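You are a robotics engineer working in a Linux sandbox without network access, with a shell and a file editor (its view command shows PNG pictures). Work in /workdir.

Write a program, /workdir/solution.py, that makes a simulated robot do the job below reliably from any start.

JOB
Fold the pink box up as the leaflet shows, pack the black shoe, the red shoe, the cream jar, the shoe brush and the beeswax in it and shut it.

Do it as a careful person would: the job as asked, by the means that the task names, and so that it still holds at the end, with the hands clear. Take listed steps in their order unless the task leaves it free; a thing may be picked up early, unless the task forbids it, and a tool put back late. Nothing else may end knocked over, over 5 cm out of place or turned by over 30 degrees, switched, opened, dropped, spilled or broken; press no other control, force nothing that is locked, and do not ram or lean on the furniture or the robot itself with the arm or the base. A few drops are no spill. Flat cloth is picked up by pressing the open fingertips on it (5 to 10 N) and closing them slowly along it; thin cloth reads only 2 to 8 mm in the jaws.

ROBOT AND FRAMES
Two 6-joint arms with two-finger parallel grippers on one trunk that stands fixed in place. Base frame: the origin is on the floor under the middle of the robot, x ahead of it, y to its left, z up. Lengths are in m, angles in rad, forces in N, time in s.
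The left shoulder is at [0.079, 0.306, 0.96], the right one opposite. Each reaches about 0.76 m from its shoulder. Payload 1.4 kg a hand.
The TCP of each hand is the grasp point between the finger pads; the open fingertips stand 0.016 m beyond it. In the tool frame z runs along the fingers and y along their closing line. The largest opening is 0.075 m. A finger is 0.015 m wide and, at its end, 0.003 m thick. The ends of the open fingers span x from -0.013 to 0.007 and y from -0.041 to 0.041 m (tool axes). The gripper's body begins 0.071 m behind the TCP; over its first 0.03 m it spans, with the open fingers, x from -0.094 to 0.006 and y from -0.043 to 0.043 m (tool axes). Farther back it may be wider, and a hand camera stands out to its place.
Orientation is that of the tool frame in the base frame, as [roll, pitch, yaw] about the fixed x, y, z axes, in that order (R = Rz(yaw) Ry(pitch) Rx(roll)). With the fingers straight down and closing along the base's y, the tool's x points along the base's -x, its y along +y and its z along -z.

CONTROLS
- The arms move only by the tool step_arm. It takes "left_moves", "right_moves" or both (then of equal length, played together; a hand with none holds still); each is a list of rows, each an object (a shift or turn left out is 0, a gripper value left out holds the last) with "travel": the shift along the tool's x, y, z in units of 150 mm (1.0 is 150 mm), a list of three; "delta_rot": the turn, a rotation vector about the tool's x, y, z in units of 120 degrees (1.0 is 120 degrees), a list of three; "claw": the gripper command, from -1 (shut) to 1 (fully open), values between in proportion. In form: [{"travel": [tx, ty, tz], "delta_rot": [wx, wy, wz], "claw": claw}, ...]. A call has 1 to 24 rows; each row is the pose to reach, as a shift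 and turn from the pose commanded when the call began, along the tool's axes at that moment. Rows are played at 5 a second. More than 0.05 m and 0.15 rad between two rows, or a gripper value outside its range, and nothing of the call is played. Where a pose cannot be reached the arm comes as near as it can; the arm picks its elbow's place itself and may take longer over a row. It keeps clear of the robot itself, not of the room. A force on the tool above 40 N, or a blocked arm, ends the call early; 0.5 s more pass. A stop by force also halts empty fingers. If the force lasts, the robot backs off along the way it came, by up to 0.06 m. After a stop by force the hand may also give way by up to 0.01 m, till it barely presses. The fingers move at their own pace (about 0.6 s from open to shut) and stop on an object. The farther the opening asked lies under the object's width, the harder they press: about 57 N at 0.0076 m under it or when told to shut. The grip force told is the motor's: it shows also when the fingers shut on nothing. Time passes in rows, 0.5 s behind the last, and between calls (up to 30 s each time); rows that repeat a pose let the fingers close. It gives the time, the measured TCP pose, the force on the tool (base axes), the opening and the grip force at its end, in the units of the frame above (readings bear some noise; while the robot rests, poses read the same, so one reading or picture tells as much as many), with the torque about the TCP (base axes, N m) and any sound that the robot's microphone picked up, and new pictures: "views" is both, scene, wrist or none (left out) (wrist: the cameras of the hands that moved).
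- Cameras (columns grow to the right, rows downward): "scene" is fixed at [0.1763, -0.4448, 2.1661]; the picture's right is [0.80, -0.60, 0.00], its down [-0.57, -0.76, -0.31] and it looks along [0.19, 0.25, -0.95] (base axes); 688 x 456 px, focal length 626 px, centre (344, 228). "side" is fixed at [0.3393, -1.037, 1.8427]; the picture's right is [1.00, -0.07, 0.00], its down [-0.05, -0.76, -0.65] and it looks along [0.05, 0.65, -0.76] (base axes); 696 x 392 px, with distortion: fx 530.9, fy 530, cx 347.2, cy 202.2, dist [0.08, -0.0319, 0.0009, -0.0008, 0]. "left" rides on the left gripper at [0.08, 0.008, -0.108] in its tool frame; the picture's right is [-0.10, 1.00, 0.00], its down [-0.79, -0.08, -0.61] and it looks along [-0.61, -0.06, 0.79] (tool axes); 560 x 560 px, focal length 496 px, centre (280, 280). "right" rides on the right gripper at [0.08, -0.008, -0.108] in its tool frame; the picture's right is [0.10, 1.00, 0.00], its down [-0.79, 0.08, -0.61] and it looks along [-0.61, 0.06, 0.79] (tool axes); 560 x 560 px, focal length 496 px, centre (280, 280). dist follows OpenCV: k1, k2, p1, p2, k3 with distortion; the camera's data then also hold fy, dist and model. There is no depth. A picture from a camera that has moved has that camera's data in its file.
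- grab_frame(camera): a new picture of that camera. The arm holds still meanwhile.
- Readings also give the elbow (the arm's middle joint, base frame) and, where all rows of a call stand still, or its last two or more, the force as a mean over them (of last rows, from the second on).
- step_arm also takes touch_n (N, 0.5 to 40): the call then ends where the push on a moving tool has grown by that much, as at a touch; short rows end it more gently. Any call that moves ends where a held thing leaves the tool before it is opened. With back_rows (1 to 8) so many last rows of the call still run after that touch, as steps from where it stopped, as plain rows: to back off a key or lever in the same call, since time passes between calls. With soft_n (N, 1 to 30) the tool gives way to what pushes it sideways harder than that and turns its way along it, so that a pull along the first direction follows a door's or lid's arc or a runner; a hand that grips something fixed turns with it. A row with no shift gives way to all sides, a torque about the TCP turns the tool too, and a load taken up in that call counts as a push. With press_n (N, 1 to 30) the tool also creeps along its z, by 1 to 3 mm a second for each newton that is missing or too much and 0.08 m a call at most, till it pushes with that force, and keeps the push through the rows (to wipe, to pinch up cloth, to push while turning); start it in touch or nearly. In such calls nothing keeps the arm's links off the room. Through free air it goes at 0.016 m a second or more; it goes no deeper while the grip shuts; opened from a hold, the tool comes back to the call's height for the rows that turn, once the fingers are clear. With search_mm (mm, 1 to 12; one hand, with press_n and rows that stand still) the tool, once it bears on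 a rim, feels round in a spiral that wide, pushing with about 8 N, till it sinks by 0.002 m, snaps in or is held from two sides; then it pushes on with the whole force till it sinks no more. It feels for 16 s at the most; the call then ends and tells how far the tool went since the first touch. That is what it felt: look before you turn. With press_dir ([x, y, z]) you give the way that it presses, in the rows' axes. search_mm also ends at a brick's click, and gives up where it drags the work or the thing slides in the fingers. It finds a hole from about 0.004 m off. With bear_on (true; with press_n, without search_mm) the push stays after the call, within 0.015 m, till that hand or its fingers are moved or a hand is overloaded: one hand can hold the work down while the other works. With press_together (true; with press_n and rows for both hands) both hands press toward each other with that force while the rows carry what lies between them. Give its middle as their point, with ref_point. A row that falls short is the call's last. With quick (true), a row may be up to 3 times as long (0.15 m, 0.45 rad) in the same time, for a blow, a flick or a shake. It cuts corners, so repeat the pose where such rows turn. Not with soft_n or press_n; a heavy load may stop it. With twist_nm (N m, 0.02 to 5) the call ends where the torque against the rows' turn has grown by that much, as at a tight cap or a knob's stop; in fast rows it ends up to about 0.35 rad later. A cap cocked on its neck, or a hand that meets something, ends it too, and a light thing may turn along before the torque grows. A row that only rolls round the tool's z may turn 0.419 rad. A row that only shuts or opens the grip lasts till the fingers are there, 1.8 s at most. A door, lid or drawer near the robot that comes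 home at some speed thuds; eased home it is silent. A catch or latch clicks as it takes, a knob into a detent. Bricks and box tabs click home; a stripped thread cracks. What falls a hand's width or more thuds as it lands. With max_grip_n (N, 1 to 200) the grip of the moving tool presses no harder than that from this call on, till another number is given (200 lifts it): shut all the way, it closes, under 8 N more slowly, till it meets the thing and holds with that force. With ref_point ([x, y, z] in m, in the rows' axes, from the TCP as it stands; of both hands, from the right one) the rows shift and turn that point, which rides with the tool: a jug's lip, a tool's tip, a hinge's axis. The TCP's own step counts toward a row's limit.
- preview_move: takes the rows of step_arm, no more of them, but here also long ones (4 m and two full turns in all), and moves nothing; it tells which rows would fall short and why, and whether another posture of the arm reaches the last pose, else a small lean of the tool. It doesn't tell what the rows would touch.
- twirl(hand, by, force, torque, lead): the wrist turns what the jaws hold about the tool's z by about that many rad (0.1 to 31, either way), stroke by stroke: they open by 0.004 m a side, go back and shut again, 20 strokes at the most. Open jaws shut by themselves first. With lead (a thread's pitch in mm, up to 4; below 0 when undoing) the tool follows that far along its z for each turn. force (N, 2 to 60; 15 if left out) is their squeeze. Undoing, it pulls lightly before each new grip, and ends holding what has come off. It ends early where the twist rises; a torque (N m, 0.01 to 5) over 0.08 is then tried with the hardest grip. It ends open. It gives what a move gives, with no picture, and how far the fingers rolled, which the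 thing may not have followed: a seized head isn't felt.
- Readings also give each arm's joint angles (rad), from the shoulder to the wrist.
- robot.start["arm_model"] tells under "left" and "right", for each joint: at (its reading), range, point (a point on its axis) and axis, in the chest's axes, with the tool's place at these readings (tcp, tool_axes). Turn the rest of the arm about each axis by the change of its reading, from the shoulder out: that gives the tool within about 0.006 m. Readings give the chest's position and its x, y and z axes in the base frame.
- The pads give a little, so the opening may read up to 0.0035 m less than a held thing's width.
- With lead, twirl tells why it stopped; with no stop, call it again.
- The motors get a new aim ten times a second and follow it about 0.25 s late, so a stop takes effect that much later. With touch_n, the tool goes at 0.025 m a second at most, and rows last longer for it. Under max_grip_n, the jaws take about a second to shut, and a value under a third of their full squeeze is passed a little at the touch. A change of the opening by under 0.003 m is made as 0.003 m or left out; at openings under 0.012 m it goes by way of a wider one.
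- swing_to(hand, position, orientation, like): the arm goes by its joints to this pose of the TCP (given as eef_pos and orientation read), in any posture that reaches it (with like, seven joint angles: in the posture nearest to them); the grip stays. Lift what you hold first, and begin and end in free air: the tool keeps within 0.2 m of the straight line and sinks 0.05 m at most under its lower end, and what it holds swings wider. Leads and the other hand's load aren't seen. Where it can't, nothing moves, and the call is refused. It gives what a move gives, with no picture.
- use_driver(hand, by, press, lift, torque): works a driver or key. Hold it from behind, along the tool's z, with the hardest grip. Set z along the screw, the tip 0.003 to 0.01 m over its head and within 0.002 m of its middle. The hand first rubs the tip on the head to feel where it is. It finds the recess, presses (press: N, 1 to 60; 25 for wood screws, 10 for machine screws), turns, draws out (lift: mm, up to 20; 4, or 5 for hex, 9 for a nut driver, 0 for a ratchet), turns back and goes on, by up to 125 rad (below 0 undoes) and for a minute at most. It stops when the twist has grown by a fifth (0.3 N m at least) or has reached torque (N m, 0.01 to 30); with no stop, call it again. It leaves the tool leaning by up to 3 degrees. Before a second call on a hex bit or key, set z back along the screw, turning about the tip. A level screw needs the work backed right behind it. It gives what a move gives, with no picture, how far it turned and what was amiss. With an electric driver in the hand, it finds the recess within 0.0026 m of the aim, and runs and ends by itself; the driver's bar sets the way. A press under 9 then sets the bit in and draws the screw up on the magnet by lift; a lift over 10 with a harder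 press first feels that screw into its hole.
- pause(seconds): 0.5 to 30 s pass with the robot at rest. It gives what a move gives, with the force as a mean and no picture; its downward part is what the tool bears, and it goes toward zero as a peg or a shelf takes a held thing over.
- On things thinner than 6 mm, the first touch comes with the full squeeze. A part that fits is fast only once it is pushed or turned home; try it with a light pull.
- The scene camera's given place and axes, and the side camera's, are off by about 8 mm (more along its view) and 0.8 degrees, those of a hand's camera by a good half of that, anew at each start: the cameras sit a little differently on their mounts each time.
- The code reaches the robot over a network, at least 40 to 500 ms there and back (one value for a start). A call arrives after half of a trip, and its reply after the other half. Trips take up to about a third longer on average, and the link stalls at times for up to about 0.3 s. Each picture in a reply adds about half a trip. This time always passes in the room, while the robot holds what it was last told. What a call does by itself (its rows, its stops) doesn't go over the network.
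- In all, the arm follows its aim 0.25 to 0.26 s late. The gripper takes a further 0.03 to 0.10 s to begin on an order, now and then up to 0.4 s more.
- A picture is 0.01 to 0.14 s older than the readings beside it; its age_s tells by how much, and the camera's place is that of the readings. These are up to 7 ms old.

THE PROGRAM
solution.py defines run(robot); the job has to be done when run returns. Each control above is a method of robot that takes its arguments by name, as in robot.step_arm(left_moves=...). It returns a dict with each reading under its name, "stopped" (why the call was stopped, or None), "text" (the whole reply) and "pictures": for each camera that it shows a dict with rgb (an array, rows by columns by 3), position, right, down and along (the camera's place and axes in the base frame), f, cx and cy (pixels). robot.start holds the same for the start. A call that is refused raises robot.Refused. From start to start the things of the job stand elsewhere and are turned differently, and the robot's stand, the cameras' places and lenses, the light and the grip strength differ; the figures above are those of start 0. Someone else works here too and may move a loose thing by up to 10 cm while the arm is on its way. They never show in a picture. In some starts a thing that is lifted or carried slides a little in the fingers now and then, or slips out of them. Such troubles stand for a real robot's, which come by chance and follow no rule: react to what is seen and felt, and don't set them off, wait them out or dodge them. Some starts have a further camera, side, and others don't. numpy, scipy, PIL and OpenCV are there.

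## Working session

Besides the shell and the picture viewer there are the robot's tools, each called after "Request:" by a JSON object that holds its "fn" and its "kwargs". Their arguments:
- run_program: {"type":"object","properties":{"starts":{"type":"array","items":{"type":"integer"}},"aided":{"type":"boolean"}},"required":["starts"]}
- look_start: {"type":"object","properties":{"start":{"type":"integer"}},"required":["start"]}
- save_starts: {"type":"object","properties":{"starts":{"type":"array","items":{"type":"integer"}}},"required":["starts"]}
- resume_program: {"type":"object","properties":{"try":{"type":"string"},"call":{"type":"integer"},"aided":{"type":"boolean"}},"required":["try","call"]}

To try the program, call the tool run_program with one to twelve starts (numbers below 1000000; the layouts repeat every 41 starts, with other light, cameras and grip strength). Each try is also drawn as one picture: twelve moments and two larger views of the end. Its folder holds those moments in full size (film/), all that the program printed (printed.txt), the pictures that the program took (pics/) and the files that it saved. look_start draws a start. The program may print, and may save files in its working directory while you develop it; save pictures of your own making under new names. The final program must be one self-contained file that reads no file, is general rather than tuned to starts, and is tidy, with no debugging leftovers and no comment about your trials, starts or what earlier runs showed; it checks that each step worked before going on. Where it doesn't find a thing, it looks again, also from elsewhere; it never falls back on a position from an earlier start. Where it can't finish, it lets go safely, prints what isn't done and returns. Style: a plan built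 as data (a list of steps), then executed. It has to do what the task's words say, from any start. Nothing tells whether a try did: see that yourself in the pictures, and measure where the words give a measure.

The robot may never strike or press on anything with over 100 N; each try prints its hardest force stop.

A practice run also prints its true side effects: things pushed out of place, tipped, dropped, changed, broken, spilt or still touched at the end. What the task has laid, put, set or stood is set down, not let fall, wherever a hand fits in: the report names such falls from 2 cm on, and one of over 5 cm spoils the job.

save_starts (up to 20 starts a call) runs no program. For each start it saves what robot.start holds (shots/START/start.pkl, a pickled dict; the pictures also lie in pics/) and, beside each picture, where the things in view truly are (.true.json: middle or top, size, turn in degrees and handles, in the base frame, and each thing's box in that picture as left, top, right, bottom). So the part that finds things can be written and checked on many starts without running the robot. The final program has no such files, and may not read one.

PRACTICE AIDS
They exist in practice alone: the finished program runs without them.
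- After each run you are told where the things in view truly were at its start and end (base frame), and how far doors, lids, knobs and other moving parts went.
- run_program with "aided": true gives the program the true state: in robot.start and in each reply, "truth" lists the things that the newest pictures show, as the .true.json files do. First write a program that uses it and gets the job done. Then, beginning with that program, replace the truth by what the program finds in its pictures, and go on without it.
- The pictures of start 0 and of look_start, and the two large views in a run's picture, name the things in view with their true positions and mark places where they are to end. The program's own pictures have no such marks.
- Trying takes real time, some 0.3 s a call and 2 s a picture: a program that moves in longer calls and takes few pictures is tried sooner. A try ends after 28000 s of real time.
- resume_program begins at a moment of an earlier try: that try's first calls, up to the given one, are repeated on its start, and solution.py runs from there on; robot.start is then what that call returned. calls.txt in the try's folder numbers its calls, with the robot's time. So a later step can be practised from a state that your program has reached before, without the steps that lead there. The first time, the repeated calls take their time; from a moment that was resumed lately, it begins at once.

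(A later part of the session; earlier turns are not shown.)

```bash
cd /workdir; cat > tab.py <<'E'
import json,glob,pickle,numpy as np
for i in range(60):
    T={}
    for f in glob.glob(f'shots/{i}/pics/*.true.json'):
        for t in json.load(open(f))['things']: T[t['name']]=t
    s=pickle.load(open(f'shots/{i}/start.pkl','rb'))
    b=T['pink box']
    def f(n):
        t=T.get(n); return '%.2f,%5.2f,%4d'%(t['centre'][0],t['centre'][1],t['yaw']) if t else '      ---      '
    print(i,b['centre'],b['size'],b['yaw'],'|',' | '.join(f(n) for n in ['black shoe','red shoe','cream jar','shoe brush','beeswax']), 'side' in s['pictures'])
E
python3 tab.py; cat shots/*/pics/*.true.json | grep -o '"name": "[^"]*"' | sort | uniq -c
```

```text
0 [0.485, -0.171, 0.741] [0.243, 0.138, 0.003] -10.0 | 0.43, 0.23,  76 | 0.58, 0.26, 170 | 0.42,-0.43,  22 | 0.71,-0.36, -76 | 0.33,-0.38,-150 True
1 [0.344, -0.223, 0.741] [0.243, 0.138, 0.003] 8.0 | 0.41, 0.19, -87 | 0.22, 0.23,  99 | 0.22,-0.45,-135 | 0.49,-0.51,  10 | 0.47,-0.41,  65 True
2 [0.415, -0.175, 0.741] [0.243, 0.138, 0.003] 7.0 | 0.51, 0.17, -90 | 0.38, 0.26,-102 | 0.50,-0.53, 102 | 0.51,-0.43,-108 | 0.28,-0.38,  -7 True
3 [0.441, -0.044, 0.741] [0.243, 0.138, 0.003] 5.0 | 0.67, 0.23,-164 | 0.50, 0.29,-121 | 0.45,-0.28,-104 | 0.58,-0.28,-113 | 0.68,-0.28, 173 True
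4 [0.318, -0.143, 0.741] [0.243, 0.138, 0.003] -171.0 | 0.45, 0.13, 124 | 0.41, 0.24,-104 | 0.51,-0.24,  85 | 0.27,-0.49,  12 | 0.53,-0.42,  84 True
5 [0.401, -0.195, 0.741] [0.243, 0.138, 0.003] -4.0 | 0.31, 0.24, 152 | 0.56, 0.19,  60 | 0.31,-0.44,  -3 | 0.40,-0.38, 107 | 0.50,-0.44, -26 True
6 [0.483, -0.178, 0.741] [0.243, 0.138, 0.003] 7.0 | 0.41, 0.16, 143 | 0.59, 0.22,-122 | 0.66,-0.38,  91 | 0.43,-0.53, -74 | 0.41,-0.41,  18 True
7 [0.485, -0.169, 0.741] [0.243, 0.138, 0.003] 12.0 | 0.36, 0.21, -85 | 0.58, 0.21, 178 | 0.44,-0.40, 103 | 0.62,-0.45, -61 | 0.52,-0.38,  82 True
8 [0.448, -0.113, 0.741] [0.243, 0.138, 0.003] -9.0 | 0.33, 0.24, 161 | 0.48, 0.31,  16 | 0.58,-0.39, 127 | 0.34,-0.32,  19 | 0.32,-0.42,  46 True
9 [0.335, -0.152, 0.741] [0.243, 0.138, 0.003] -16.0 | 0.22, 0.21,  11 | 0.36, 0.23, -77 | 0.24,-0.36,  52 | 0.33,-0.41,-164 | 0.48,-0.36,  32 True
10 [0.417, -0.117, 0.741] [0.243, 0.138, 0.003] 5.0 | 0.45, 0.21,-152 | 0.31, 0.24,  97 | 0.31,-0.41,  86 | 0.64,-0.33, 178 | 0.44,-0.35, 115 True
11 [0.522, -0.094, 0.741] [0.243, 0.138, 0.003] -23.0 | 0.39, 0.22, 162 | 0.48, 0.27,  19 | 0.56,-0.35, 175 | 0.57,-0.45, -92 | 0.36,-0.32,  11 True
12 [0.392, -0.116, 0.741] [0.243, 0.138, 0.003] 4.0 | 0.41, 0.24,  -4 | 0.23, 0.30,-171 | 0.29,-0.34,  31 | 0.55,-0.45,-171 | 0.34,-0.43,  28 True
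13 [0.389, -0.031, 0.741] [0.243, 0.138, 0.003] 83.0 | 0.30, 0.19, -98 | 0.49, 0.29, -88 | 0.28,-0.30, 167 | 0.38,-0.29, -69 | 0.47,-0.32, -65 True
14 [0.391, -0.106, 0.741] [0.243, 0.138, 0.003] 4.0 | 0.53, 0.27, 134 | 0.28, 0.29,-101 | 0.23,-0.39,  39 | 0.59,-0.31, 122 | 0.39,-0.38,-120 True
15 [0.396, -0.103, 0.741] [0.243, 0.138, 0.003] -149.0 | 0.38, 0.14,  95 | 0.36, 0.26, -63 | 0.30,-0.38,-127 | 0.51,-0.51, 149 | 0.52,-0.40, -89 True
16 [0.421, -0.085, 0.741] [0.243, 0.138, 0.003] 17.0 | 0.29, 0.26, 176 | 0.42, 0.36, 116 | 0.43,-0.48, -19 | 0.57,-0.27,   6 | 0.26,-0.34,  12 True
17 [0.39, -0.256, 0.741] [0.243, 0.138, 0.003] 11.0 | 0.50, 0.13,-153 | 0.39, 0.20,  -6 | 0.53,-0.48,  -1 | 0.47,-0.58,-150 | 0.40,-0.48, -14 True
18 [0.369, -0.078, 0.741] [0.243, 0.138, 0.003] -2.0 | 0.47, 0.29,  96 | 0.31, 0.34, -48 | 0.20,-0.37,  26 | 0.52,-0.32,-135 | 0.43,-0.29,-139 True
19 [0.426, -0.145, 0.741] [0.243, 0.138, 0.003] -11.0 | 0.42, 0.21,   8 | 0.53, 0.27, -63 | 0.51,-0.40,  36 | 0.39,-0.48,-104 | 0.37,-0.40,  -7 True
20 [0.448, -0.174, 0.741] [0.243, 0.138, 0.003] -6.0 | 0.48, 0.17,-109 | 0.34, 0.17,-178 | 0.62,-0.48,-115 | 0.49,-0.41,  83 | 0.38,-0.44, 172 True
21 [0.353, -0.163, 0.741] [0.243, 0.138, 0.003] -4.0 | 0.45, 0.18, 130 | 0.20, 0.19,  11 | 0.24,-0.39, 174 | 0.51,-0.41, 174 | 0.35,-0.46,-112 True
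22 [0.398, -0.135, 0.741] [0.243, 0.138, 0.003] -166.0 | 0.52, 0.18,-105 | 0.35, 0.16, 172 | 0.48,-0.50,-161 | 0.26,-0.57, -62 | 0.36,-0.46,-105 True
23 [0.451, -0.095, 0.741] [0.243, 0.138, 0.003] -165.0 | 0.66, 0.18, 130 | 0.48, 0.31, -88 | 0.46,-0.45,   6 | 0.36,-0.48, -88 | 0.63,-0.46, 169 True
24 [0.445, -0.074, 0.741] [0.243, 0.138, 0.003] -174.0 | 0.45, 0.19, -78 | 0.46, 0.29,  83 | 0.52,-0.47, 154 | 0.35,-0.42, 158 | 0.53,-0.40, -64 True
25 [0.5, -0.138, 0.741] [0.243, 0.138, 0.003] 19.0 | 0.67, 0.20, 169 | 0.52, 0.20,-129 | 0.43,-0.52, -52 | 0.52,-0.35, -73 | 0.35,-0.41, 138 True
26 [0.431, -0.202, 0.741] [0.243, 0.138, 0.003] 0.0 | 0.50, 0.21,-141 | 0.34, 0.23, -57 | 0.33,-0.50, 146 | 0.48,-0.50,-110 | 0.30,-0.43,-176 True
27 [0.433, -0.149, 0.741] [0.243, 0.138, 0.003] 2.0 | 0.55, 0.25, -51 | 0.39, 0.25, -85 | 0.40,-0.38,-114 | 0.56,-0.38, -95 | 0.30,-0.34, -36 True
28 [0.451, 0.001, 0.741] [0.243, 0.138, 0.003] 12.0 | 0.40, 0.32, -54 | 0.47, 0.41, -92 | 0.39,-0.27, 145 | 0.57,-0.37,-126 | 0.29,-0.17, 124 True
29 [0.478, -0.185, 0.741] [0.243, 0.138, 0.003] 10.0 | 0.41, 0.19,  68 | 0.62, 0.14,-114 | 0.46,-0.47,-132 | 0.55,-0.41,-149 | 0.35,-0.45, 110 True
30 [0.382, -0.055, 0.741] [0.243, 0.138, 0.003] 33.0 | 0.36, 0.27, -76 | 0.37, 0.35,  87 | 0.28,-0.39, -85 | 0.54,-0.29, -81 | 0.46,-0.44,  40 True
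31 [0.344, -0.134, 0.741] [0.243, 0.138, 0.003] 12.0 | 0.32, 0.21,  32 | 0.34, 0.31, -91 | 0.21,-0.38, 161 | 0.32,-0.36,-176 | 0.25,-0.45, 172 True
32 [0.353, -0.015, 0.741] [0.243, 0.138, 0.003] 163.0 | 0.44, 0.24, -12 | 0.29, 0.24, 169 | 0.41,-0.45,-159 | 0.57,-0.41,  -4 | 0.34,-0.35,  -8 True
33 [0.447, -0.043, 0.741] [0.243, 0.138, 0.003] 13.0 | 0.56, 0.32,-141 | 0.46, 0.33, 173 | 0.32,-0.30, 114 | 0.54,-0.43, 179 | 0.48,-0.34, 172 True
34 [0.398, 0.01, 0.741] [0.243, 0.138, 0.003] 166.0 | 0.28, 0.26, -22 | 0.43, 0.25, -53 | 0.29,-0.43, -13 | 0.39,-0.45,-150 | 0.30,-0.35,  57 True
35 [0.413, -0.13, 0.741] [0.243, 0.138, 0.003] 33.0 | 0.50, 0.17,  94 | 0.32, 0.20, -72 | 0.41,-0.41,  26 | 0.26,-0.41,-117 | 0.54,-0.44,  47 True
36 [0.362, -0.087, 0.741] [0.243, 0.138, 0.003] -24.0 | 0.29, 0.22,  88 | 0.28, 0.31,-113 | 0.34,-0.34,  71 | 0.40,-0.40,  84 | 0.47,-0.32, 147 True
37 [0.335, -0.161, 0.741] [0.243, 0.138, 0.003] 8.0 | 0.36, 0.24, -62 | 0.19, 0.17,   6 | 0.44,-0.37,-124 | 0.44,-0.52, -83 | 0.24,-0.41,-137 True
38 [0.474, -0.204, 0.741] [0.243, 0.138, 0.003] 1.0 | 0.52, 0.17,-112 | 0.58, 0.29, -69 | 0.38,-0.47, -64 | 0.69,-0.39,-152 | 0.57,-0.41,-172 True
39 [0.409, -0.137, 0.741] [0.243, 0.138, 0.003] 31.0 | 0.34, 0.24, 102 | 0.39, 0.32, -93 | 0.30,-0.41, 113 | 0.51,-0.44, 166 | 0.27,-0.34,  -4 True
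40 [0.511, 0.016, 0.741] [0.243, 0.138, 0.003] -161.0 | 0.37, 0.32, -90 | 0.56, 0.38, -63 | 0.45,-0.30,  -7 | 0.35,-0.24,-147 | 0.59,-0.35, 137 True
41 [0.485, -0.171, 0.741] [0.243, 0.138, 0.003] -10.0 | 0.43, 0.23,  76 | 0.58, 0.26, 170 | 0.42,-0.43,  22 | 0.71,-0.36, -76 | 0.33,-0.38,-150 True
42 [0.344, -0.223, 0.741] [0.243, 0.138, 0.003] 8.0 | 0.41, 0.19, -87 | 0.22, 0.23,  99 | 0.22,-0.45,-135 | 0.49,-0.51,  10 | 0.47,-0.41,  65 True
43 [0.415, -0.175, 0.741] [0.243, 0.138, 0.003] 7.0 | 0.51, 0.17, -90 | 0.38, 0.26,-102 | 0.50,-0.53, 102 | 0.51,-0.43,-108 | 0.28,-0.38,  -7 True
44 [0.441, -0.044, 0.741] [0.243, 0.138, 0.003] 5.0 | 0.67, 0.23,-164 | 0.50, 0.29,-121 | 0.45,-0.28,-104 | 0.58,-0.28,-113 | 0.68,-0.28, 173 True
45 [0.318, -0.143, 0.741] [0.243, 0.138, 0.003] -171.0 | 0.45, 0.13, 124 | 0.41, 0.24,-104 | 0.51,-0.24,  85 | 0.27,-0.49,  12 | 0.53,-0.42,  84 True
46 [0.401, -0.194, 0.741] [0.243, 0.138, 0.003] -4.0 | 0.30, 0.24, 152 | 0.56, 0.19,  60 | 0.31,-0.44,  -3 | 0.40,-0.38, 107 | 0.50,-0.44, -26 True
47 [0.483, -0.178, 0.741] [0.243, 0.138, 0.003] 7.0 | 0.41, 0.16, 143 | 0.59, 0.22,-122 | 0.66,-0.38,  91 | 0.43,-0.53, -74 | 0.41,-0.41,  18 True
48 [0.485, -0.169, 0.741] [0.243, 0.138, 0.003] 12.0 | 0.36, 0.21, -85 | 0.58, 0.21, 178 | 0.44,-0.40, 103 | 0.62,-0.45, -61 | 0.52,-0.38,  82 True
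49 [0.448, -0.113, 0.741] [0.243, 0.138, 0.003] -9.0 | 0.33, 0.24, 161 | 0.48, 0.31,  16 | 0.58,-0.39, 127 | 0.34,-0.32,  19 | 0.32,-0.42,  46 True
50 [0.335, -0.152, 0.741] [0.243, 0.138, 0.003] -16.0 | 0.22, 0.21,  11 | 0.36, 0.23, -77 | 0.24,-0.36,  52 | 0.33,-0.41,-164 | 0.48,-0.36,  32 True
51 [0.417, -0.117, 0.741] [0.243, 0.138, 0.003] 5.0 | 0.45, 0.21,-152 | 0.31, 0.24,  97 | 0.31,-0.41,  86 | 0.64,-0.33, 178 | 0.44,-0.35, 115 True
52 [0.522, -0.094, 0.741] [0.243, 0.138, 0.003] -23.0 | 0.39, 0.22, 162 | 0.48, 0.27,  19 | 0.56,-0.35, 175 | 0.57,-0.45, -92 | 0.36,-0.32,  11 True
53 [0.392, -0.116, 0.741] [0.243, 0.138, 0.003] 4.0 | 0.41, 0.24,  -4 | 0.23, 0.30,-171 | 0.29,-0.34,  31 | 0.55,-0.45,-171 | 0.34,-0.43,  28 True
54 [0.389, -0.031, 0.741] [0.243, 0.138, 0.003] 83.0 | 0.30, 0.19, -98 | 0.49, 0.29, -88 | 0.28,-0.30, 167 | 0.38,-0.29, -69 | 0.47,-0.32, -65 True
55 [0.391, -0.106, 0.741] [0.243, 0.138, 0.003] 4.0 | 0.53, 0.27, 134 | 0.28, 0.29,-101 | 0.23,-0.39,  39 | 0.59,-0.31, 122 | 0.39,-0.38,-120 True
56 [0.396, -0.103, 0.741] [0.243, 0.138, 0.003] -149.0 | 0.38, 0.14,  95 | 0.36, 0.26, -63 | 0.30,-0.38,-127 | 0.51,-0.51, 149 | 0.52,-0.40, -89 True
57 [0.421, -0.085, 0.741] [0.243, 0.138, 0.003] 17.0 | 0.29, 0.26, 176 | 0.42, 0.36, 116 | 0.43,-0.48, -19 | 0.57,-0.27,   6 | 0.26,-0.34,  12 True
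58 [0.39, -0.256, 0.741] [0.243, 0.138, 0.003] 11.0 | 0.50, 0.13,-153 | 0.39, 0.20,  -6 | 0.53,-0.48,  -1 | 0.47,-0.58,-150 | 0.40,-0.48, -14 True
59 [0.369, -0.078, 0.741] [0.243, 0.138, 0.003] -2.0 | 0.47, 0.29,  96 | 0.31, 0.34, -48 | 0.20,-0.37,  26 | 0.52,-0.32,-135 | 0.43,-0.29,-139 True
    240 "name": "beeswax"
    240 "name": "black shoe"
     12 "name": "blue last forepart"
    240 "name": "cream jar"
     72 "name": "green last forepart"
    160 "name": "orange last forepart"
    176 "name": "pink box back wall"
    128 "name": "pink box front wall"
    148 "name": "pink box inner wall"
    240 "name": "pink box inside"
    160 "name": "pink box left back ear"
    156 "name": "pink box left front ear"
    160 "name": "pink box left lid wing"
    144 "name": "pink box left side"
    148 "name": "pink box lid flap"
    164 "name": "pink box lid"
     56 "name": "pink box right back ear"
     76 "name": "pink box right front ear"
     64 "name": "pink box right lid wing"
     36 "name": "pink box right side"
    144 "name": "pink box wall top"
    240 "name": "pink box"
    116 "name": "red last forepart"
    240 "name": "red shoe"
    240 "name": "shoe brush"
     24 "name": "yellow last forepart"
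```

```bash
cd /workdir; cat > tab2.py <<'E'
import json,glob,pickle,numpy as np,collections
acc=collections.defaultdict(list)
for i in range(41):
    T={}
    for f in glob.glob(f'shots/{i}/pics/*.true.json'):
        for t in json.load(open(f))['things']: T[t['name']]=t
    b=T['pink box inside']; a=np.radians(b['yaw']); R=np.array([[np.cos(a),np.sin(a),0],[-np.sin(a),np.cos(a),0],[0,0,1]])
    o=np.array(b['top'])
    for n,t in T.items():
        if n.startswith('pink box') and 'pivot' in t:
            acc[n].append(np.r_[R@(np.array(t['centre'])-o)*1000,R@(np.array(t['pivot'])-o)*1000,R@np.array(t['axis']),R@(np.array(t['handles'][0])-o)*1000 if 'handles' in t else [0,0,0],t['now'],t['shut_open']])
    acc['box'].append(np.r_[R@(np.array(T['pink box']['centre'])-o)*1000,o[2],b['size']])
np.set_printoptions(precision=1,suppress=True,linewidth=200)
for n,v in sorted(acc.items()):
    print('%-26s'%n,len(v),np.mean(v,0)); 
print(np.array(acc['box'])[:,3]*1000)
E
python3 tab2.py; python3 - <<'E'
import json,glob,pickle,numpy as np
for i in range(41):
    s=pickle.load(open(f'/workdir/shots/{i}/start.pkl','rb'))
    p=s['pictures']
    print(i,s['left_eef_pos'],s['right_eef_pos'],p['scene']['position'],p['scene']['f'],p['scene'].get('dist'),p['side']['position'],p['side']['f'],p['left']['f'],p['left'].get('dist'),s['arm_model']['left']['point'][0],s['chest position'])
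E
```

```text
box                        41 [ 0.  -1.6 -2.   0.7  0.2  0.1]
pink box back wall         30 [ 0.  88.2 -2.   0.2 67.4 -2.   1.  -0.   0.   0.   0.   0.   0.  90.   0. ]
pink box front wall        23 [ -0.2 -91.5  -2.   -0.1 -70.7  -2.   -1.    0.    0.    0.    0.    0.    0.   90.    0. ]
pink box inner wall        23 [  -0.2 -138.6   -2.    -0.1 -118.4   -2.    -1.     0.     0.    -0.3 -150.9   -2.     0.    90.     0. ]
pink box left back ear     27 [-141.9   87.5   -2.  -142.7   64.1   -2.     1.    -0.     0.  -133.5  104.6   -2.     0.    90.     0. ]
pink box left front ear    26 [-142.   -92.8   -2.  -142.8  -67.1   -2.    -1.     0.     0.  -133.5 -112.3   -2.     0.    90.     0. ]
pink box left lid wing     25 [-132.4  175.2   -2.  -117.2  172.7   -2.    -0.     1.     0.  -142.2  184.1   -2.     0.    90.     0. ]
pink box left side         26 [-142.1   -1.3   -2.  -121.5   -1.3   -2.     0.     1.     0.     0.     0.     0.     0.    90.     0. ]
pink box lid               28 [  0.1 172.7  -2.    0.1 108.5  -2.    1.   -0.    0.    0.    0.    0.    0.   90.    0. ]
pink box lid flap          23 [  0.  252.9  -2.   -0.  236.6  -2.    1.   -0.    0.    0.1 261.4  -2.    0.   90.    0. ]
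pink box right back ear    11 [142.1  86.8  -2.  142.9  63.4  -2.    1.   -0.    0.  137.8 104.   -2.    0.   90.    0. ]
pink box right front ear   15 [ 141.7  -93.4   -2.   142.4  -67.7   -2.    -1.     0.     0.   137.2 -112.9   -2.     0.    90.     0. ]
pink box right lid wing    11 [133.  174.7  -2.  117.7 172.3  -2.   -0.   -1.    0.  142.8 183.6  -2.    0.   90.    0. ]
pink box right side        8 [142.2  -2.1  -2.  121.3  -2.2  -2.   -0.   -1.    0.    0.    0.    0.    0.   90.    0. ]
pink box wall top          23 [  -0.2 -115.3   -2.    -0.2 -111.8   -2.    -1.     0.     0.     0.     0.     0.     0.    90.     0. ]
[743. 743. 743. 743. 743. 743. 743. 743. 743. 743. 743. 743. 743. 743. 743. 743. 743. 743. 743. 743. 743. 743. 743. 743. 743. 743. 743. 743. 743. 743. 743. 743. 743. 743. 743. 743. 743. 743. 743.
 743. 743.]
0 [0.2991, 0.3985, 0.9488] [0.2526, -0.5907, 0.9519] [ 0.1763 -0.4448  2.1661] 626.4 None [ 0.3393 -1.037   1.8427] 530.9 495.9 None [0.06, 0.3, -0.0409] [0.0002, 0.0002, 0.96]
1 [0.2737, -0.0042, 0.9519] [0.1597, -0.5401, 0.9919] [ 0.1799 -0.0175  1.825 ] 507.1 None [0.7123 0.5256 1.3992] 453.1 495.9 None [0.06, 0.3, -0.0409] [-0.0, 0.0002, 0.9601]
2 [0.3087, 0.3723, 0.948] [0.182, -0.5286, 0.9925] [ 0.0137 -0.1979  1.818 ] 544.2 None [ 0.824  -0.5786  1.5927] 451.8 495.9 None [0.06, 0.3, -0.0409] [0.0002, 0.0, 0.9599]
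3 [0.3095, 0.1267, 0.9517] [0.3638, -0.2163, 0.9515] [0.1456 0.0677 1.7164] 508.4 None [0.8579 0.8199 1.7363] 530.9 495.9 None [0.06, 0.3, -0.0409] [-0.0001, -0.0001, 0.9598]
4 [0.2732, 0.0069, 0.9533] [0.2992, -0.2562, 0.9808] [ 0.393  -0.1383  1.7859] 540.2 None [-0.0096 -0.7309  1.455 ] 482.1 495.9 None [0.06, 0.3, -0.0409] [-0.0001, 0.0002, 0.96]
5 [0.3084, 0.3718, 0.9494] [0.315, -0.31, 0.9892] [ 0.116  -0.0173  1.8226] 614.2 None [-0.5226  0.8132  2.0779] 530.9 495.9 None [0.06, 0.3, -0.0409] [0.0002, 0.0, 0.9601]
6 [0.2693, 0.0354, 0.9521] [0.3377, -0.2707, 0.9516] [0.1445 0.0667 1.7315] 529.5 None [ 0.0842 -1.1545  1.5358] 530.9 495.9 None [0.06, 0.3, -0.0409] [-0.0002, -0.0001, 0.9601]
7 [0.2738, -0.0016, 0.9533] [0.2017, -0.52, 1.0126] [ 0.2613 -0.1163  1.8199] 564.3 None [ 0.677  -0.8765  1.4074] 404.1 495.9 None [0.06, 0.3, -0.0409] [0.0, -0.0001, 0.9601]
8 [0.2679, 0.0516, 0.9519] [0.3616, -0.3346, 0.9513] [ 0.1403 -0.0986  1.8064] 525.2 None [0.7325 0.9011 1.6809] 530.9 495.9 None [0.06, 0.3, -0.0409] [0.0001, 0.0002, 0.96]
9 [0.2737, 0.0065, 0.9519] [0.354, -0.3927, 0.951] [ 0.0205 -0.0622  1.7547] 566.5 None [0.7214 0.4642 1.4566] 461.1 495.9 None [0.06, 0.3, -0.0409] [0.0, 0.0001, 0.9598]
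10 [0.2711, 0.0375, 0.9519] [0.3099, -0.2886, 0.9516] [0.186  0.0723 1.7833] 625.6 None [0.7167 0.6739 1.8407] 530.9 495.9 None [0.06, 0.3, -0.0409] [-0.0, 0.0001, 0.9601]
11 [0.319, 0.0874, 0.9512] [0.2212, -0.5067, 1.0054] [ 0.134  -0.3953  2.1137] 626.4 None [ 0.469  -0.771   1.5401] 503.0 495.9 None [0.06, 0.3, -0.0409] [-0.0001, 0.0, 0.9599]
12 [0.3035, 0.3886, 0.9515] [0.3061, -0.3239, 1.0166] [0.1038 0.0483 1.8481] 626.4 None [ 0.6507 -0.5162  1.6943] 422.3 495.9 None [0.06, 0.3, -0.0409] [0.0, 0.0001, 0.9599]
13 [0.2626, 0.0773, 0.9934] [0.2321, -0.4937, 0.9947] [0.1423 0.0191 1.7663] 591.4 None [ 0.6254 -0.7062  1.4628] 509.7 495.9 None [0.06, 0.3, -0.0409] [0.0002, 0.0, 0.9601]
14 [0.2693, 0.0337, 0.9539] [0.2625, -0.5847, 0.9523] [ 0.1278 -0.2049  1.843 ] 405.5 None [ 0.6821 -0.6047  1.6443] 495.2 495.9 None [0.06, 0.3, -0.0409] [0.0, 0.0001, 0.9599]
15 [0.2708, 0.0368, 0.9525] [0.1909, -0.52, 1.0086] [ 0.417  -0.1588  1.8487] 535.3 None [-0.0682 -1.1252  2.2062] 530.9 495.9 None [0.06, 0.3, -0.0409] [-0.0001, -0.0, 0.96]
16 [0.2717, 0.0309, 0.9522] [0.2821, -0.1793, 1.0019] [0.0995 0.0499 1.8161] 584.0 None [ 0.6735 -0.5528  1.6235] 475.0 495.9 None [0.06, 0.3, -0.0409] [0.0, 0.0001, 0.96]
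17 [0.3155, 0.3466, 0.9504] [0.2624, -0.4089, 1.0227] [ 0.5109 -0.0996  1.8646] 571.9 None [-0.1386  0.2406  1.6081] 530.9 495.9 None [0.06, 0.3, -0.0409] [-0.0001, -0.0, 0.9601]
18 [0.3644, 0.4669, 0.9518] [0.3281, -0.2192, 0.9514] [0.0765 0.1854 1.8602] 626.4 None [0.6041 0.73   1.5091] 456.9 495.9 None [0.06, 0.3, -0.0409] [0.0, -0.0001, 0.96]
19 [0.2698, 0.0396, 0.9809] [0.1966, -0.5212, 0.9955] [ 0.1758 -0.2465  1.7899] 626.4 None [ 0.3184 -0.8839  1.9085] 530.9 495.9 None [0.06, 0.3, -0.0409] [0.0, 0.0, 0.9599]
20 [0.2732, -0.0112, 0.9526] [0.2217, -0.6134, 0.9527] [ 0.0261 -0.4596  2.0734] 626.4 None [0.6175 0.3141 1.6269] 388.4 495.9 None [0.06, 0.3, -0.0409] [0.0, -0.0, 0.9598]
21 [0.2733, -0.008, 0.9525] [0.2011, -0.6192, 0.9514] [ 0.069  -0.185   1.8078] 516.1 None [ 0.4304 -0.888   1.5035] 530.9 495.9 None [0.06, 0.3, -0.0409] [-0.0002, 0.0, 0.9598]
22 [0.2741, -0.0011, 0.9532] [0.1666, -0.5356, 0.979] [ 0.2688 -0.4365  1.7766] 486.9 None [ 0.3483 -0.9454  1.4107] 426.8 495.9 None [0.06, 0.3, -0.0409] [-0.0, -0.0003, 0.96]
23 [0.3803, 0.4381, 0.9496] [0.3291, -0.3279, 0.9524] [ 0.2331 -0.2289  1.8366] 420.2 None [0.0821 0.37   1.7103] 428.5 495.9 None [0.06, 0.3, -0.0409] [0.0001, -0.0001, 0.9601]
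24 [0.2727, 0.0245, 0.9534] [0.2082, -0.5144, 1.0043] [ 0.2642 -0.2928  1.7737] 513.0 None [0.1938 0.6314 1.3835] 393.5 495.9 None [0.06, 0.3, -0.0409] [0.0001, 0.0, 0.96]
25 [0.3006, 0.3937, 0.9789] [0.3404, -0.2978, 0.9514] [0.0989 0.2426 2.1105] 626.4 None [ 0.7077 -0.7507  1.5045] 492.6 495.9 None [0.06, 0.3, -0.0409] [0.0001, -0.0001, 0.96]
26 [0.3128, 0.3584, 0.9488] [0.2759, -0.3227, 0.9513] [ 0.019  -0.1843  2.189 ] 626.4 None [-0.3722  0.6164  1.7586] 530.9 495.9 None [0.06, 0.3, -0.0409] [-0.0, -0.0, 0.96]
27 [0.2695, 0.032, 0.9515] [0.2514, -0.5912, 0.9515] [ 0.1663 -0.0519  1.8249] 626.4 None [0.5603 0.4852 1.5724] 356.7 495.9 None [0.06, 0.3, -0.0409] [-0.0, 0.0, 0.96]
28 [0.316, 0.1089, 0.9792] [0.3061, -0.1329, 0.9517] [ 0.1983 -0.1042  1.8306] 459.5 None [-0.0493  1.2597  1.9776] 530.9 495.9 None [0.06, 0.3, -0.0409] [-0.0001, 0.0, 0.9602]
29 [0.3072, 0.3753, 0.949] [0.1852, -0.5274, 1.0258] [0.1165 0.1181 1.8183] 540.6 None [ 0.2758 -0.63    1.7082] 386.9 495.9 None [0.06, 0.3, -0.0409] [0.0001, 0.0001, 0.9601]
30 [0.2661, 0.064, 0.9822] [0.2768, -0.1851, 1.0094] [ 0.0739 -0.0734  2.1464] 626.4 None [ 0.0891 -0.6646  1.5307] 468.1 495.9 None [0.06, 0.3, -0.0409] [0.0, 0.0001, 0.9601]
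31 [0.3084, 0.3695, 0.9533] [0.3056, -0.3325, 1.0226] [0.1576 0.1911 1.7884] 377.5 None [0.6736 0.5995 1.4154] 427.4 495.9 None [0.06, 0.3, -0.0409] [-0.0001, -0.0, 0.9601]
32 [0.2687, 0.0516, 0.9528] [0.2654, -0.5862, 0.9527] [ 0.0159 -0.2054  1.7653] 626.4 None [0.7452 0.5797 1.8929] 505.6 495.9 None [0.06, 0.3, -0.0409] [0.0001, 0.0002, 0.96]
33 [0.2601, 0.0817, 1.0165] [0.2354, -0.49, 0.9779] [ 0.209  -0.0694  1.8169] 508.0 None [ 0.3635 -0.6361  1.6237] 342.5 495.9 None [0.06, 0.3, -0.0409] [-0.0001, 0.0, 0.9601]
34 [0.2949, 0.412, 0.9505] [0.3086, -0.2472, 0.9524] [0.0509 0.0893 1.8522] 529.0 None [ 0.2041 -1.0965  1.7371] 530.9 495.9 None [0.06, 0.3, -0.0409] [-0.0001, 0.0001, 0.9599]
35 [0.2738, 0.0062, 0.953] [0.1876, -0.5275, 1.0059] [ 0.1662 -0.1624  1.7751] 626.4 None [ 0.7424 -0.6001  1.5931] 445.5 495.9 None [0.06, 0.3, -0.0409] [-0.0, -0.0001, 0.9601]
36 [0.2732, 0.0133, 0.9519] [0.2585, -0.5882, 0.9519] [ 0.1439 -0.1732  1.8424] 589.5 None [ 0.6859 -0.7437  1.564 ] 530.9 495.9 None [0.06, 0.3, -0.0409] [0.0, 0.0002, 0.9601]
37 [0.2714, -0.0248, 0.9521] [0.3085, -0.3056, 1.0302] [0.0072 0.0188 1.8026] 626.4 None [0.7131 0.3979 1.5384] 447.7 495.9 None [0.06, 0.3, -0.0409] [0.0001, -0.0001, 0.9601]
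38 [0.3028, 0.3893, 0.9508] [0.3165, -0.2344, 0.9883] [ 0.2905 -0.0581  1.8731] 560.8 None [ 0.2221 -1.0049  1.8039] 530.9 495.9 None [0.06, 0.3, -0.0409] [0.0, -0.0001, 0.96]
39 [0.2729, -0.0066, 0.9521] [0.2944, -0.2621, 0.9859] [ 0.1325 -0.0103  1.8324] 626.4 None [ 0.2296 -0.8637  1.4155] 518.8 495.9 None [0.06, 0.3, -0.0409] [-0.0, -0.0001, 0.96]
40 [0.3544, 0.1741, 0.9525] [0.2575, -0.47, 0.9813] [ 0.0089 -0.1041  2.1252] 626.4 None [0.078  0.9537 2.2444] 530.9 495.9 None [0.06, 0.3, -0.0409] [-0.0001, 0.0, 0.9601]
```

```bash
cd /workdir; which gcc g++ cc clang; python3 --version
cat > lib0.py <<'E'
import numpy as np, cv2, time, json
from scipy.spatial.transform import Rotation as Rot
np.set_printoptions(precision=4, suppress=True, linewidth=200)
def rpy(o): return Rot.from_euler('xyz', o).as_matrix()
def torpy(R): return Rot.from_matrix(R).as_euler('xyz').tolist()
def Rz(a): return Rot.from_euler('z', a, degrees=True).as_matrix()
def Ry(a): return Rot.from_euler('y', a, degrees=True).as_matrix()
def Rx(a): return Rot.from_euler('x', a, degrees=True).as_matrix()
DOWN = np.diag([-1., 1, -1])
E
cat lib0.py > solution.py; cat >> solution.py <<'E'
def run(robot):
    t=time.time()
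    print([k for k in dir(robot) if not k.startswith('_')])
    r=robot.swing_to(hand='left', position=[0.52,0.08,1.02], orientation=torpy(Ry(-10)@DOWN))
    print(r['text']); print(r.keys())
    r=robot.grab_frame(camera='left'); print(r['text'], r.keys())
    r=robot.swing_to(hand='left', position=[0.56,-0.0,0.98], orientation=torpy(Ry(-10)@DOWN))
    r=robot.grab_frame(camera='left')
    r=robot.swing_to(hand='left', position=[0.56,0.14,0.98], orientation=torpy(Ry(-10)@DOWN))
    r=robot.grab_frame(camera='left')
    r=robot.swing_to(hand='right', position=[0.42,-0.2,0.92], orientation=torpy(Ry(20)@DOWN))
    r=robot.grab_frame(camera='right')
    r=robot.step_arm(right_moves=[dict(travel=[0,0,0.2],delta_rot=[0,0,0],claw=-1)]*4,views='both')
    print(r['text']); print(r.keys()); print(r.get('truth'))
    r=robot.preview_move(right_moves=[dict(travel=[-4,0,0.2],delta_rot=[0,0,0],claw=-1)])
    print(r['text']); print(r.keys())
    print(time.time()-t)
E
```

```text
Python 3.13.15
which: no gcc in (/usr/local/sbin:/usr/local/bin:/usr/sbin:/usr/bin:/sbin:/bin)
which: no g++ in (/usr/local/sbin:/usr/local/bin:/usr/sbin:/usr/bin:/sbin:/bin)
which: no cc in (/usr/local/sbin:/usr/local/bin:/usr/sbin:/usr/bin:/sbin:/bin)
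which: no clang in (/usr/local/sbin:/usr/local/bin:/usr/sbin:/usr/bin:/sbin:/bin)
```

Request:
{"fn": "run_program", "kwargs": {"starts": [0], "aided": true}}

```text
start 0: the program crashed; ended at 0 s after 1 calls; force stops 0; side effects: none; picture: runs/005_start0/film.png
truly, at the start (base frame, m): pink box middle [0.485, -0.171, 0.741], turned -10.0 degrees; black shoe middle [0.433, 0.234, 0.755], turned 76.0 degrees; pink box inside top [0.486, -0.169, 0.743], turned -10.0 degrees; red shoe middle [0.579, 0.262, 0.755], turned 170.0 degrees; cream jar middle [0.422, -0.427, 0.755], turned 22.0 degrees; shoe brush middle [0.709, -0.358, 0.753], turned -76.0 degrees; beeswax middle [0.328, -0.376, 0.751], turned -150.0 degrees; red last forepart middle [0.427, -0.63, 0.767], turned -90.0 degrees; orange last forepart middle [0.426, -0.545, 0.767], turned -90.0 degrees; green last forepart middle [0.426, -0.715, 0.767], turned -90.0 degrees; yellow last forepart middle [0.571, -0.63, 0.767], turned -90.0 degrees; blue last forepart middle [0.571, -0.715, 0.767], turned -90.0 degrees; pink box inner wall middle [0.463, -0.306, 0.741], turned to 0.0 degrees (shut 90.0, open 0.0); pink box left front ear middle [0.33, -0.237, 0.741], turned to 0.0 degrees (shut 90.0, open 0.0); pink box left lid wing middle [0.384, 0.026, 0.741], turned to 0.0 degrees (shut 90.0, open 0.0); pink box wall top middle [0.466, -0.283, 0.741], turned to -0.0 degrees (shut 90.0, open 0.0)
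truly, at the end (base frame, m): pink box middle [0.485, -0.171, 0.741], turned -10.0 degrees; black shoe middle [0.433, 0.234, 0.755], turned 76.0 degrees; pink box inside top [0.486, -0.169, 0.743], turned -10.0 degrees; red shoe middle [0.579, 0.262, 0.755], turned 170.0 degrees; cream jar middle [0.422, -0.427, 0.755], turned 22.0 degrees; shoe brush middle [0.709, -0.358, 0.753], turned -76.0 degrees; beeswax middle [0.328, -0.376, 0.751], turned -150.0 degrees; red last forepart middle [0.427, -0.63, 0.767], turned -90.0 degrees; orange last forepart middle [0.426, -0.545, 0.767], turned -90.0 degrees; green last forepart middle [0.426, -0.715, 0.767], turned -90.0 degrees; yellow last forepart middle [0.571, -0.63, 0.767], turned -90.0 degrees; blue last forepart middle [0.571, -0.715, 0.767], turned -90.0 degrees; pink box inner wall middle [0.463, -0.306, 0.741], turned to 0.0 degrees (shut 90.0, open 0.0); pink box left front ear middle [0.33, -0.237, 0.741], turned to 0.0 degrees (shut 90.0, open 0.0); pink box left lid wing middle [0.384, 0.026, 0.741], turned to 0.0 degrees (shut 90.0, open 0.0); pink box wall top middle [0.466, -0.283, 0.741], turned to -0.0 degrees (shut 90.0, open 0.0)
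truly, parts that move: pink box inner wall turns from 90 (shut) to 0 (open) degrees: 0 at the start, 0 to 0 on the way, 0 at the end; pink box left front ear turns from 90 (shut) to 0 (open) degrees: 0 at the start, 0 to 0 on the way, 0 at the end; pink box left lid wing turns from 90 (shut) to 0 (open) degrees: 0 at the start, 0 to 0 on the way, 0 at the end; pink box wall top turns from 90 (shut) to 0 (open) degrees: -0 at the start, -0 to -0 on the way, -0 at the end
['Refused', 'start']
Traceback (most recent call last):
  File "solution.py", line 13, in run
    r=robot.swing_to(hand='left', position=[0.52,0.08,1.02], orientation=torpy(Ry(-10)@DOWN))
Refused: it found no way there; nothing moved
```

```bash
cd /workdir; cat > k0.py <<'E'
import pickle
from lib0 import *
for st in (0,1,5):
  s=pickle.load(open(f'shots/{st}/start.pkl','rb'))
  for h in ('left','right'):
    m=s['arm_model'][h]
    at=np.array(m['at']); P=np.array(m['point']); A=np.array(m['axis']); t=np.array(m['tcp']); R=np.array(m['tool_axes']).T
    ref=np.array([0,0,0,np.pi/2,0,np.pi/2,0])
    for j in range(7):
        if j==2: continue
        Q=Rot.from_rotvec(A[j]/np.linalg.norm(A[j])*(ref[j]-at[j])).as_matrix()
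        P[j+1:]=(P[j+1:]-P[j])@Q.T+P[j]; A[j+1:]=A[j+1:]@Q.T; t=Q@(t-P[j])+P[j]; R=Q@R
    print(h); print(np.c_[P,A]); print(t); print(R)
    if st>0: break
E
python3 k0.py
```

```text
left
[[ 0.06    0.3    -0.0409  0.      0.     -1.    ]
 [ 0.08    0.3     0.      0.0001  1.      0.    ]
 [ 0.08    0.3     0.      0.      0.      0.    ]
 [ 0.08    0.3     0.264   0.0001  1.      0.    ]
 [ 0.325   0.2999  0.324   0.0001  1.      0.    ]
 [ 0.3989  0.3     0.3635  0.0001 -0.      1.    ]
 [ 0.4343  0.3     0.3239 -1.      0.      0.    ]]
[0.5653 0.3    0.28  ]
[[-0.0001  0.0001  1.    ]
 [ 0.      1.     -0.    ]
 [-1.     -0.     -0.    ]]
right
[[ 0.06   -0.3    -0.0409  0.      0.      1.    ]
 [ 0.08   -0.3     0.      0.0001  1.      0.    ]
 [ 0.08   -0.3     0.      0.      0.      0.    ]
 [ 0.08   -0.3     0.264   0.0001  1.     -0.    ]
 [ 0.325  -0.3     0.324   0.0001  1.     -0.    ]
 [ 0.399  -0.3     0.3635 -0.      0.     -1.    ]
 [ 0.4343 -0.3     0.3239  1.     -0.     -0.    ]]
[ 0.5654 -0.3     0.2799]
[[-0.0001  0.      1.    ]
 [ 0.      1.     -0.    ]
 [-1.      0.     -0.    ]]
left
[[ 0.06    0.3    -0.0409  0.      0.     -1.    ]
 [ 0.08    0.3    -0.     -0.0001  1.      0.    ]
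 [ 0.08    0.3    -0.      0.      0.      0.    ]
 [ 0.08    0.3     0.264  -0.0001  1.     -0.    ]
 [ 0.325   0.3     0.324  -0.0001  1.     -0.    ]
 [ 0.399   0.3001  0.3635 -0.     -0.      1.0001]
 [ 0.4343  0.3     0.324  -1.     -0.     -0.    ]]
[0.5654 0.3    0.2799]
[[ 0.     -0.      1.    ]
 [-0.      1.      0.    ]
 [-1.     -0.0001  0.    ]]
left
[[ 0.06    0.3    -0.0409  0.      0.     -1.    ]
 [ 0.08    0.3     0.      0.      1.      0.    ]
 [ 0.08    0.3     0.      0.      0.      0.    ]
 [ 0.08    0.3     0.264   0.      1.      0.    ]
 [ 0.325   0.3     0.324   0.      1.      0.    ]
 [ 0.399   0.3     0.3635  0.     -0.      1.    ]
 [ 0.4343  0.3     0.324  -1.     -0.      0.0001]]
[0.5653 0.3    0.28  ]
[[-0.0001 -0.      1.    ]
 [-0.0001  1.      0.    ]
 [-1.     -0.0001 -0.0001]]
```

```bash
cd /workdir
cat >> lib0.py <<'E'
BASE = {'left': np.array([0.06, 0.3, 0.96]), 'right': np.array([0.06, -0.3, 0.96])}
SIGN = {'left': -1, 'right': 1}
LO = np.array([-2.583, -1.536, 0, 0.035, -1.536, 0.035, -2.059]); HI = np.array([3.019, 2.059, 0, 3.054, 1.536, 3.107, 2.059])
def _r(axis, a):
    c, s = np.cos(a), np.sin(a)
    return np.array({'x': [[1,0,0],[0,c,-s],[0,s,c]], 'y': [[c,0,s],[0,1,0],[-s,0,c]], 'z': [[c,-s,0],[s,c,0],[0,0,1]]}[axis])
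TOOL0 = np.array([[0, 0, 1.], [0, 1, 0], [-1, 0, 0]])
def fk(hand, q, links=False):
    s = SIGN[hand]
    R = _r('z', s*q[0]); sh = BASE[hand] + R@[0.02, 0, 0]
    R = R@_r('y', q[1]); el = sh + R@[0, 0, 0.264]
    R = R@_r('y', q[3]-np.pi/2); w1 = el + R@[0.245, 0, 0.06]
    R = R@_r('y', q[4]); w2 = w1 + R@[0.074, 0, 0]
    R = R@_r('z', -s*(q[5]-np.pi/2))@_r('x', s*q[6])@TOOL0
    p = w2 + R@[0.044, 0, 0.1664]
    return (p, R, [sh, el, w1, w2]) if links else (p, R)
def ik(hand, p, R):
    """joint angles and margin (rad; <0 unreachable)"""
    s = SIGN[hand]
    w2 = np.asarray(p) - R@[0.044, 0, 0.1664] - BASE[hand]
    a = np.arctan2(w2[1], w2[0]); Rp = _r('z', -a)@R@TOOL0.T
    z = Rp[:, 0]; yaw = np.arcsin(np.clip(z[1], -1, 1)); pitch = np.arctan2(-z[2], z[0])
    M = (_r('y', pitch)@_r('z', yaw)).T@Rp; roll = np.arctan2(M[2, 1], M[1, 1])
    u = np.hypot(w2[0], w2[1]) - 0.02 - 0.074*np.cos(pitch); v = w2[2] + 0.074*np.sin(pitch)
    d = np.hypot(u, v); l1, l2 = 0.264, np.hypot(0.245, 0.06)
    c = (d*d - l1*l1 - l2*l2)/(2*l1*l2); bend = np.arccos(np.clip(c, -1, 1))
    q2 = np.arctan2(u, v) - np.arctan2(l2*np.sin(bend), l1 + l2*np.cos(bend))
    q4 = bend + np.arctan2(0.06, 0.245)
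    q = np.array([s*a, q2, 0, q4, pitch - q2 - q4 + np.pi/2, np.pi/2 - s*yaw, s*roll])
    m = np.delete(np.minimum(q-LO, HI-q), 2).min()
    return q, min(m, (l1 + l2 - d)*10)
E
python3 - <<'E'
import sys; sys.path.insert(0,'/workdir')
from lib0 import *
import pickle
for st in (0,1):
  s=pickle.load(open(f'/workdir/shots/{st}/start.pkl','rb'))
  for h in ('left','right'):
    q=s[h+'_joint angles']; p,R=fk(h,q); print(p-s[h+'_eef_pos'], Rot.from_matrix(R@rpy(s[h+'_orientation']).T).as_rotvec(), ik(h,p,R)[0]-q)
for pos,t in (([0.52,0.08,1.02],-10),([0.52,0.08,1.02],-30),([0.56,0.0,0.98],-30),([0.56,0.14,0.98],-30),([0.56,0.08,0.92],-30)):
    print(ik('left',pos,Ry(t)@DOWN))
print(ik('right',[0.42,-0.2,0.92],Ry(20)@DOWN),ik('right',[0.42,-0.2,0.92],Ry(0)@DOWN))
E
```

```text
[0.0002 0.0002 0.0003] [ 0.0013 -0.0003  0.0004] [-0.  0.  0.  0. -0.  0. -0.]
[-0.0003  0.0001 -0.0003] [-0.0003  0.002  -0.0004] [ 0. -0.  0.  0.  0.  0. -0.]
[ 0.0004 -0.0003 -0.0001] [-0.0006 -0.0011 -0.0004] [-0. -0.  0.  0. -0.  0.  0.]
[-0.0006 -0.      0.0001] [ 0.0001  0.0013 -0.0027] [ 0. -0.  0. -0.  0.  0.  0.]
(array([0.4342, 1.0158, 0.    , 0.2402, 1.727 , 1.6439, 0.4284]), np.float64(-0.6179215423680073))
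(array([0.4875, 0.7868, 0.    , 0.5922, 1.2909, 1.8072, 0.4305]), np.float64(0.07973586281764589))
(array([0.583 , 1.0969, 0.    , 0.2402, 1.3554, 1.8497, 0.5189]), np.float64(-0.375967633866614))
(array([0.3382, 0.7592, 0.    , 0.8132, 1.0704, 1.7375, 0.2957]), np.float64(0.21032926948760022))
(array([0.4505, 0.8576, 0.    , 0.8777, 0.9269, 1.7902, 0.3966]), np.float64(0.25994533964796396))
(array([0.2148, 1.0091, 0.    , 0.6809, 1.7932, 1.4978, 0.2023]), np.float64(-0.2572086800387918)) (array([0.2426, 0.5804, 0.    , 1.3113, 1.2498, 1.5708, 0.2426]), np.float64(0.2861889901056034))
```

```bash
cd /workdir; cat lib0.py > solution.py; cat >> solution.py <<'E'
def run(robot):
    t=time.time()
    r=robot.swing_to(hand='left', position=[0.56,0.14,0.98], orientation=torpy(Ry(-30)@DOWN))
    print(r['text']); print(r.keys())
    r=robot.grab_frame(camera='left'); print(r['text'], r.keys())
    r=robot.swing_to(hand='left', position=[0.56,0.02,0.90], orientation=torpy(Ry(-35)@DOWN))
    r=robot.grab_frame(camera='left')
    r=robot.swing_to(hand='right', position=[0.42,-0.2,0.90], orientation=torpy(Ry(0)@DOWN))
    r=robot.grab_frame(camera='right')
    r=robot.step_arm(right_moves=[dict(travel=[0,0,0.2],delta_rot=[0,0,0],claw=-1)]*4,views='both')
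    print(r['text']); print(r.keys()); print(r.get('truth'))
    r=robot.preview_move(right_moves=[dict(travel=[-4,0,0.2],delta_rot=[0,0,0],claw=-1)])
    print(r['text']); print(r.keys())
    print(time.time()-t)
E
```

```text
(no output)
```

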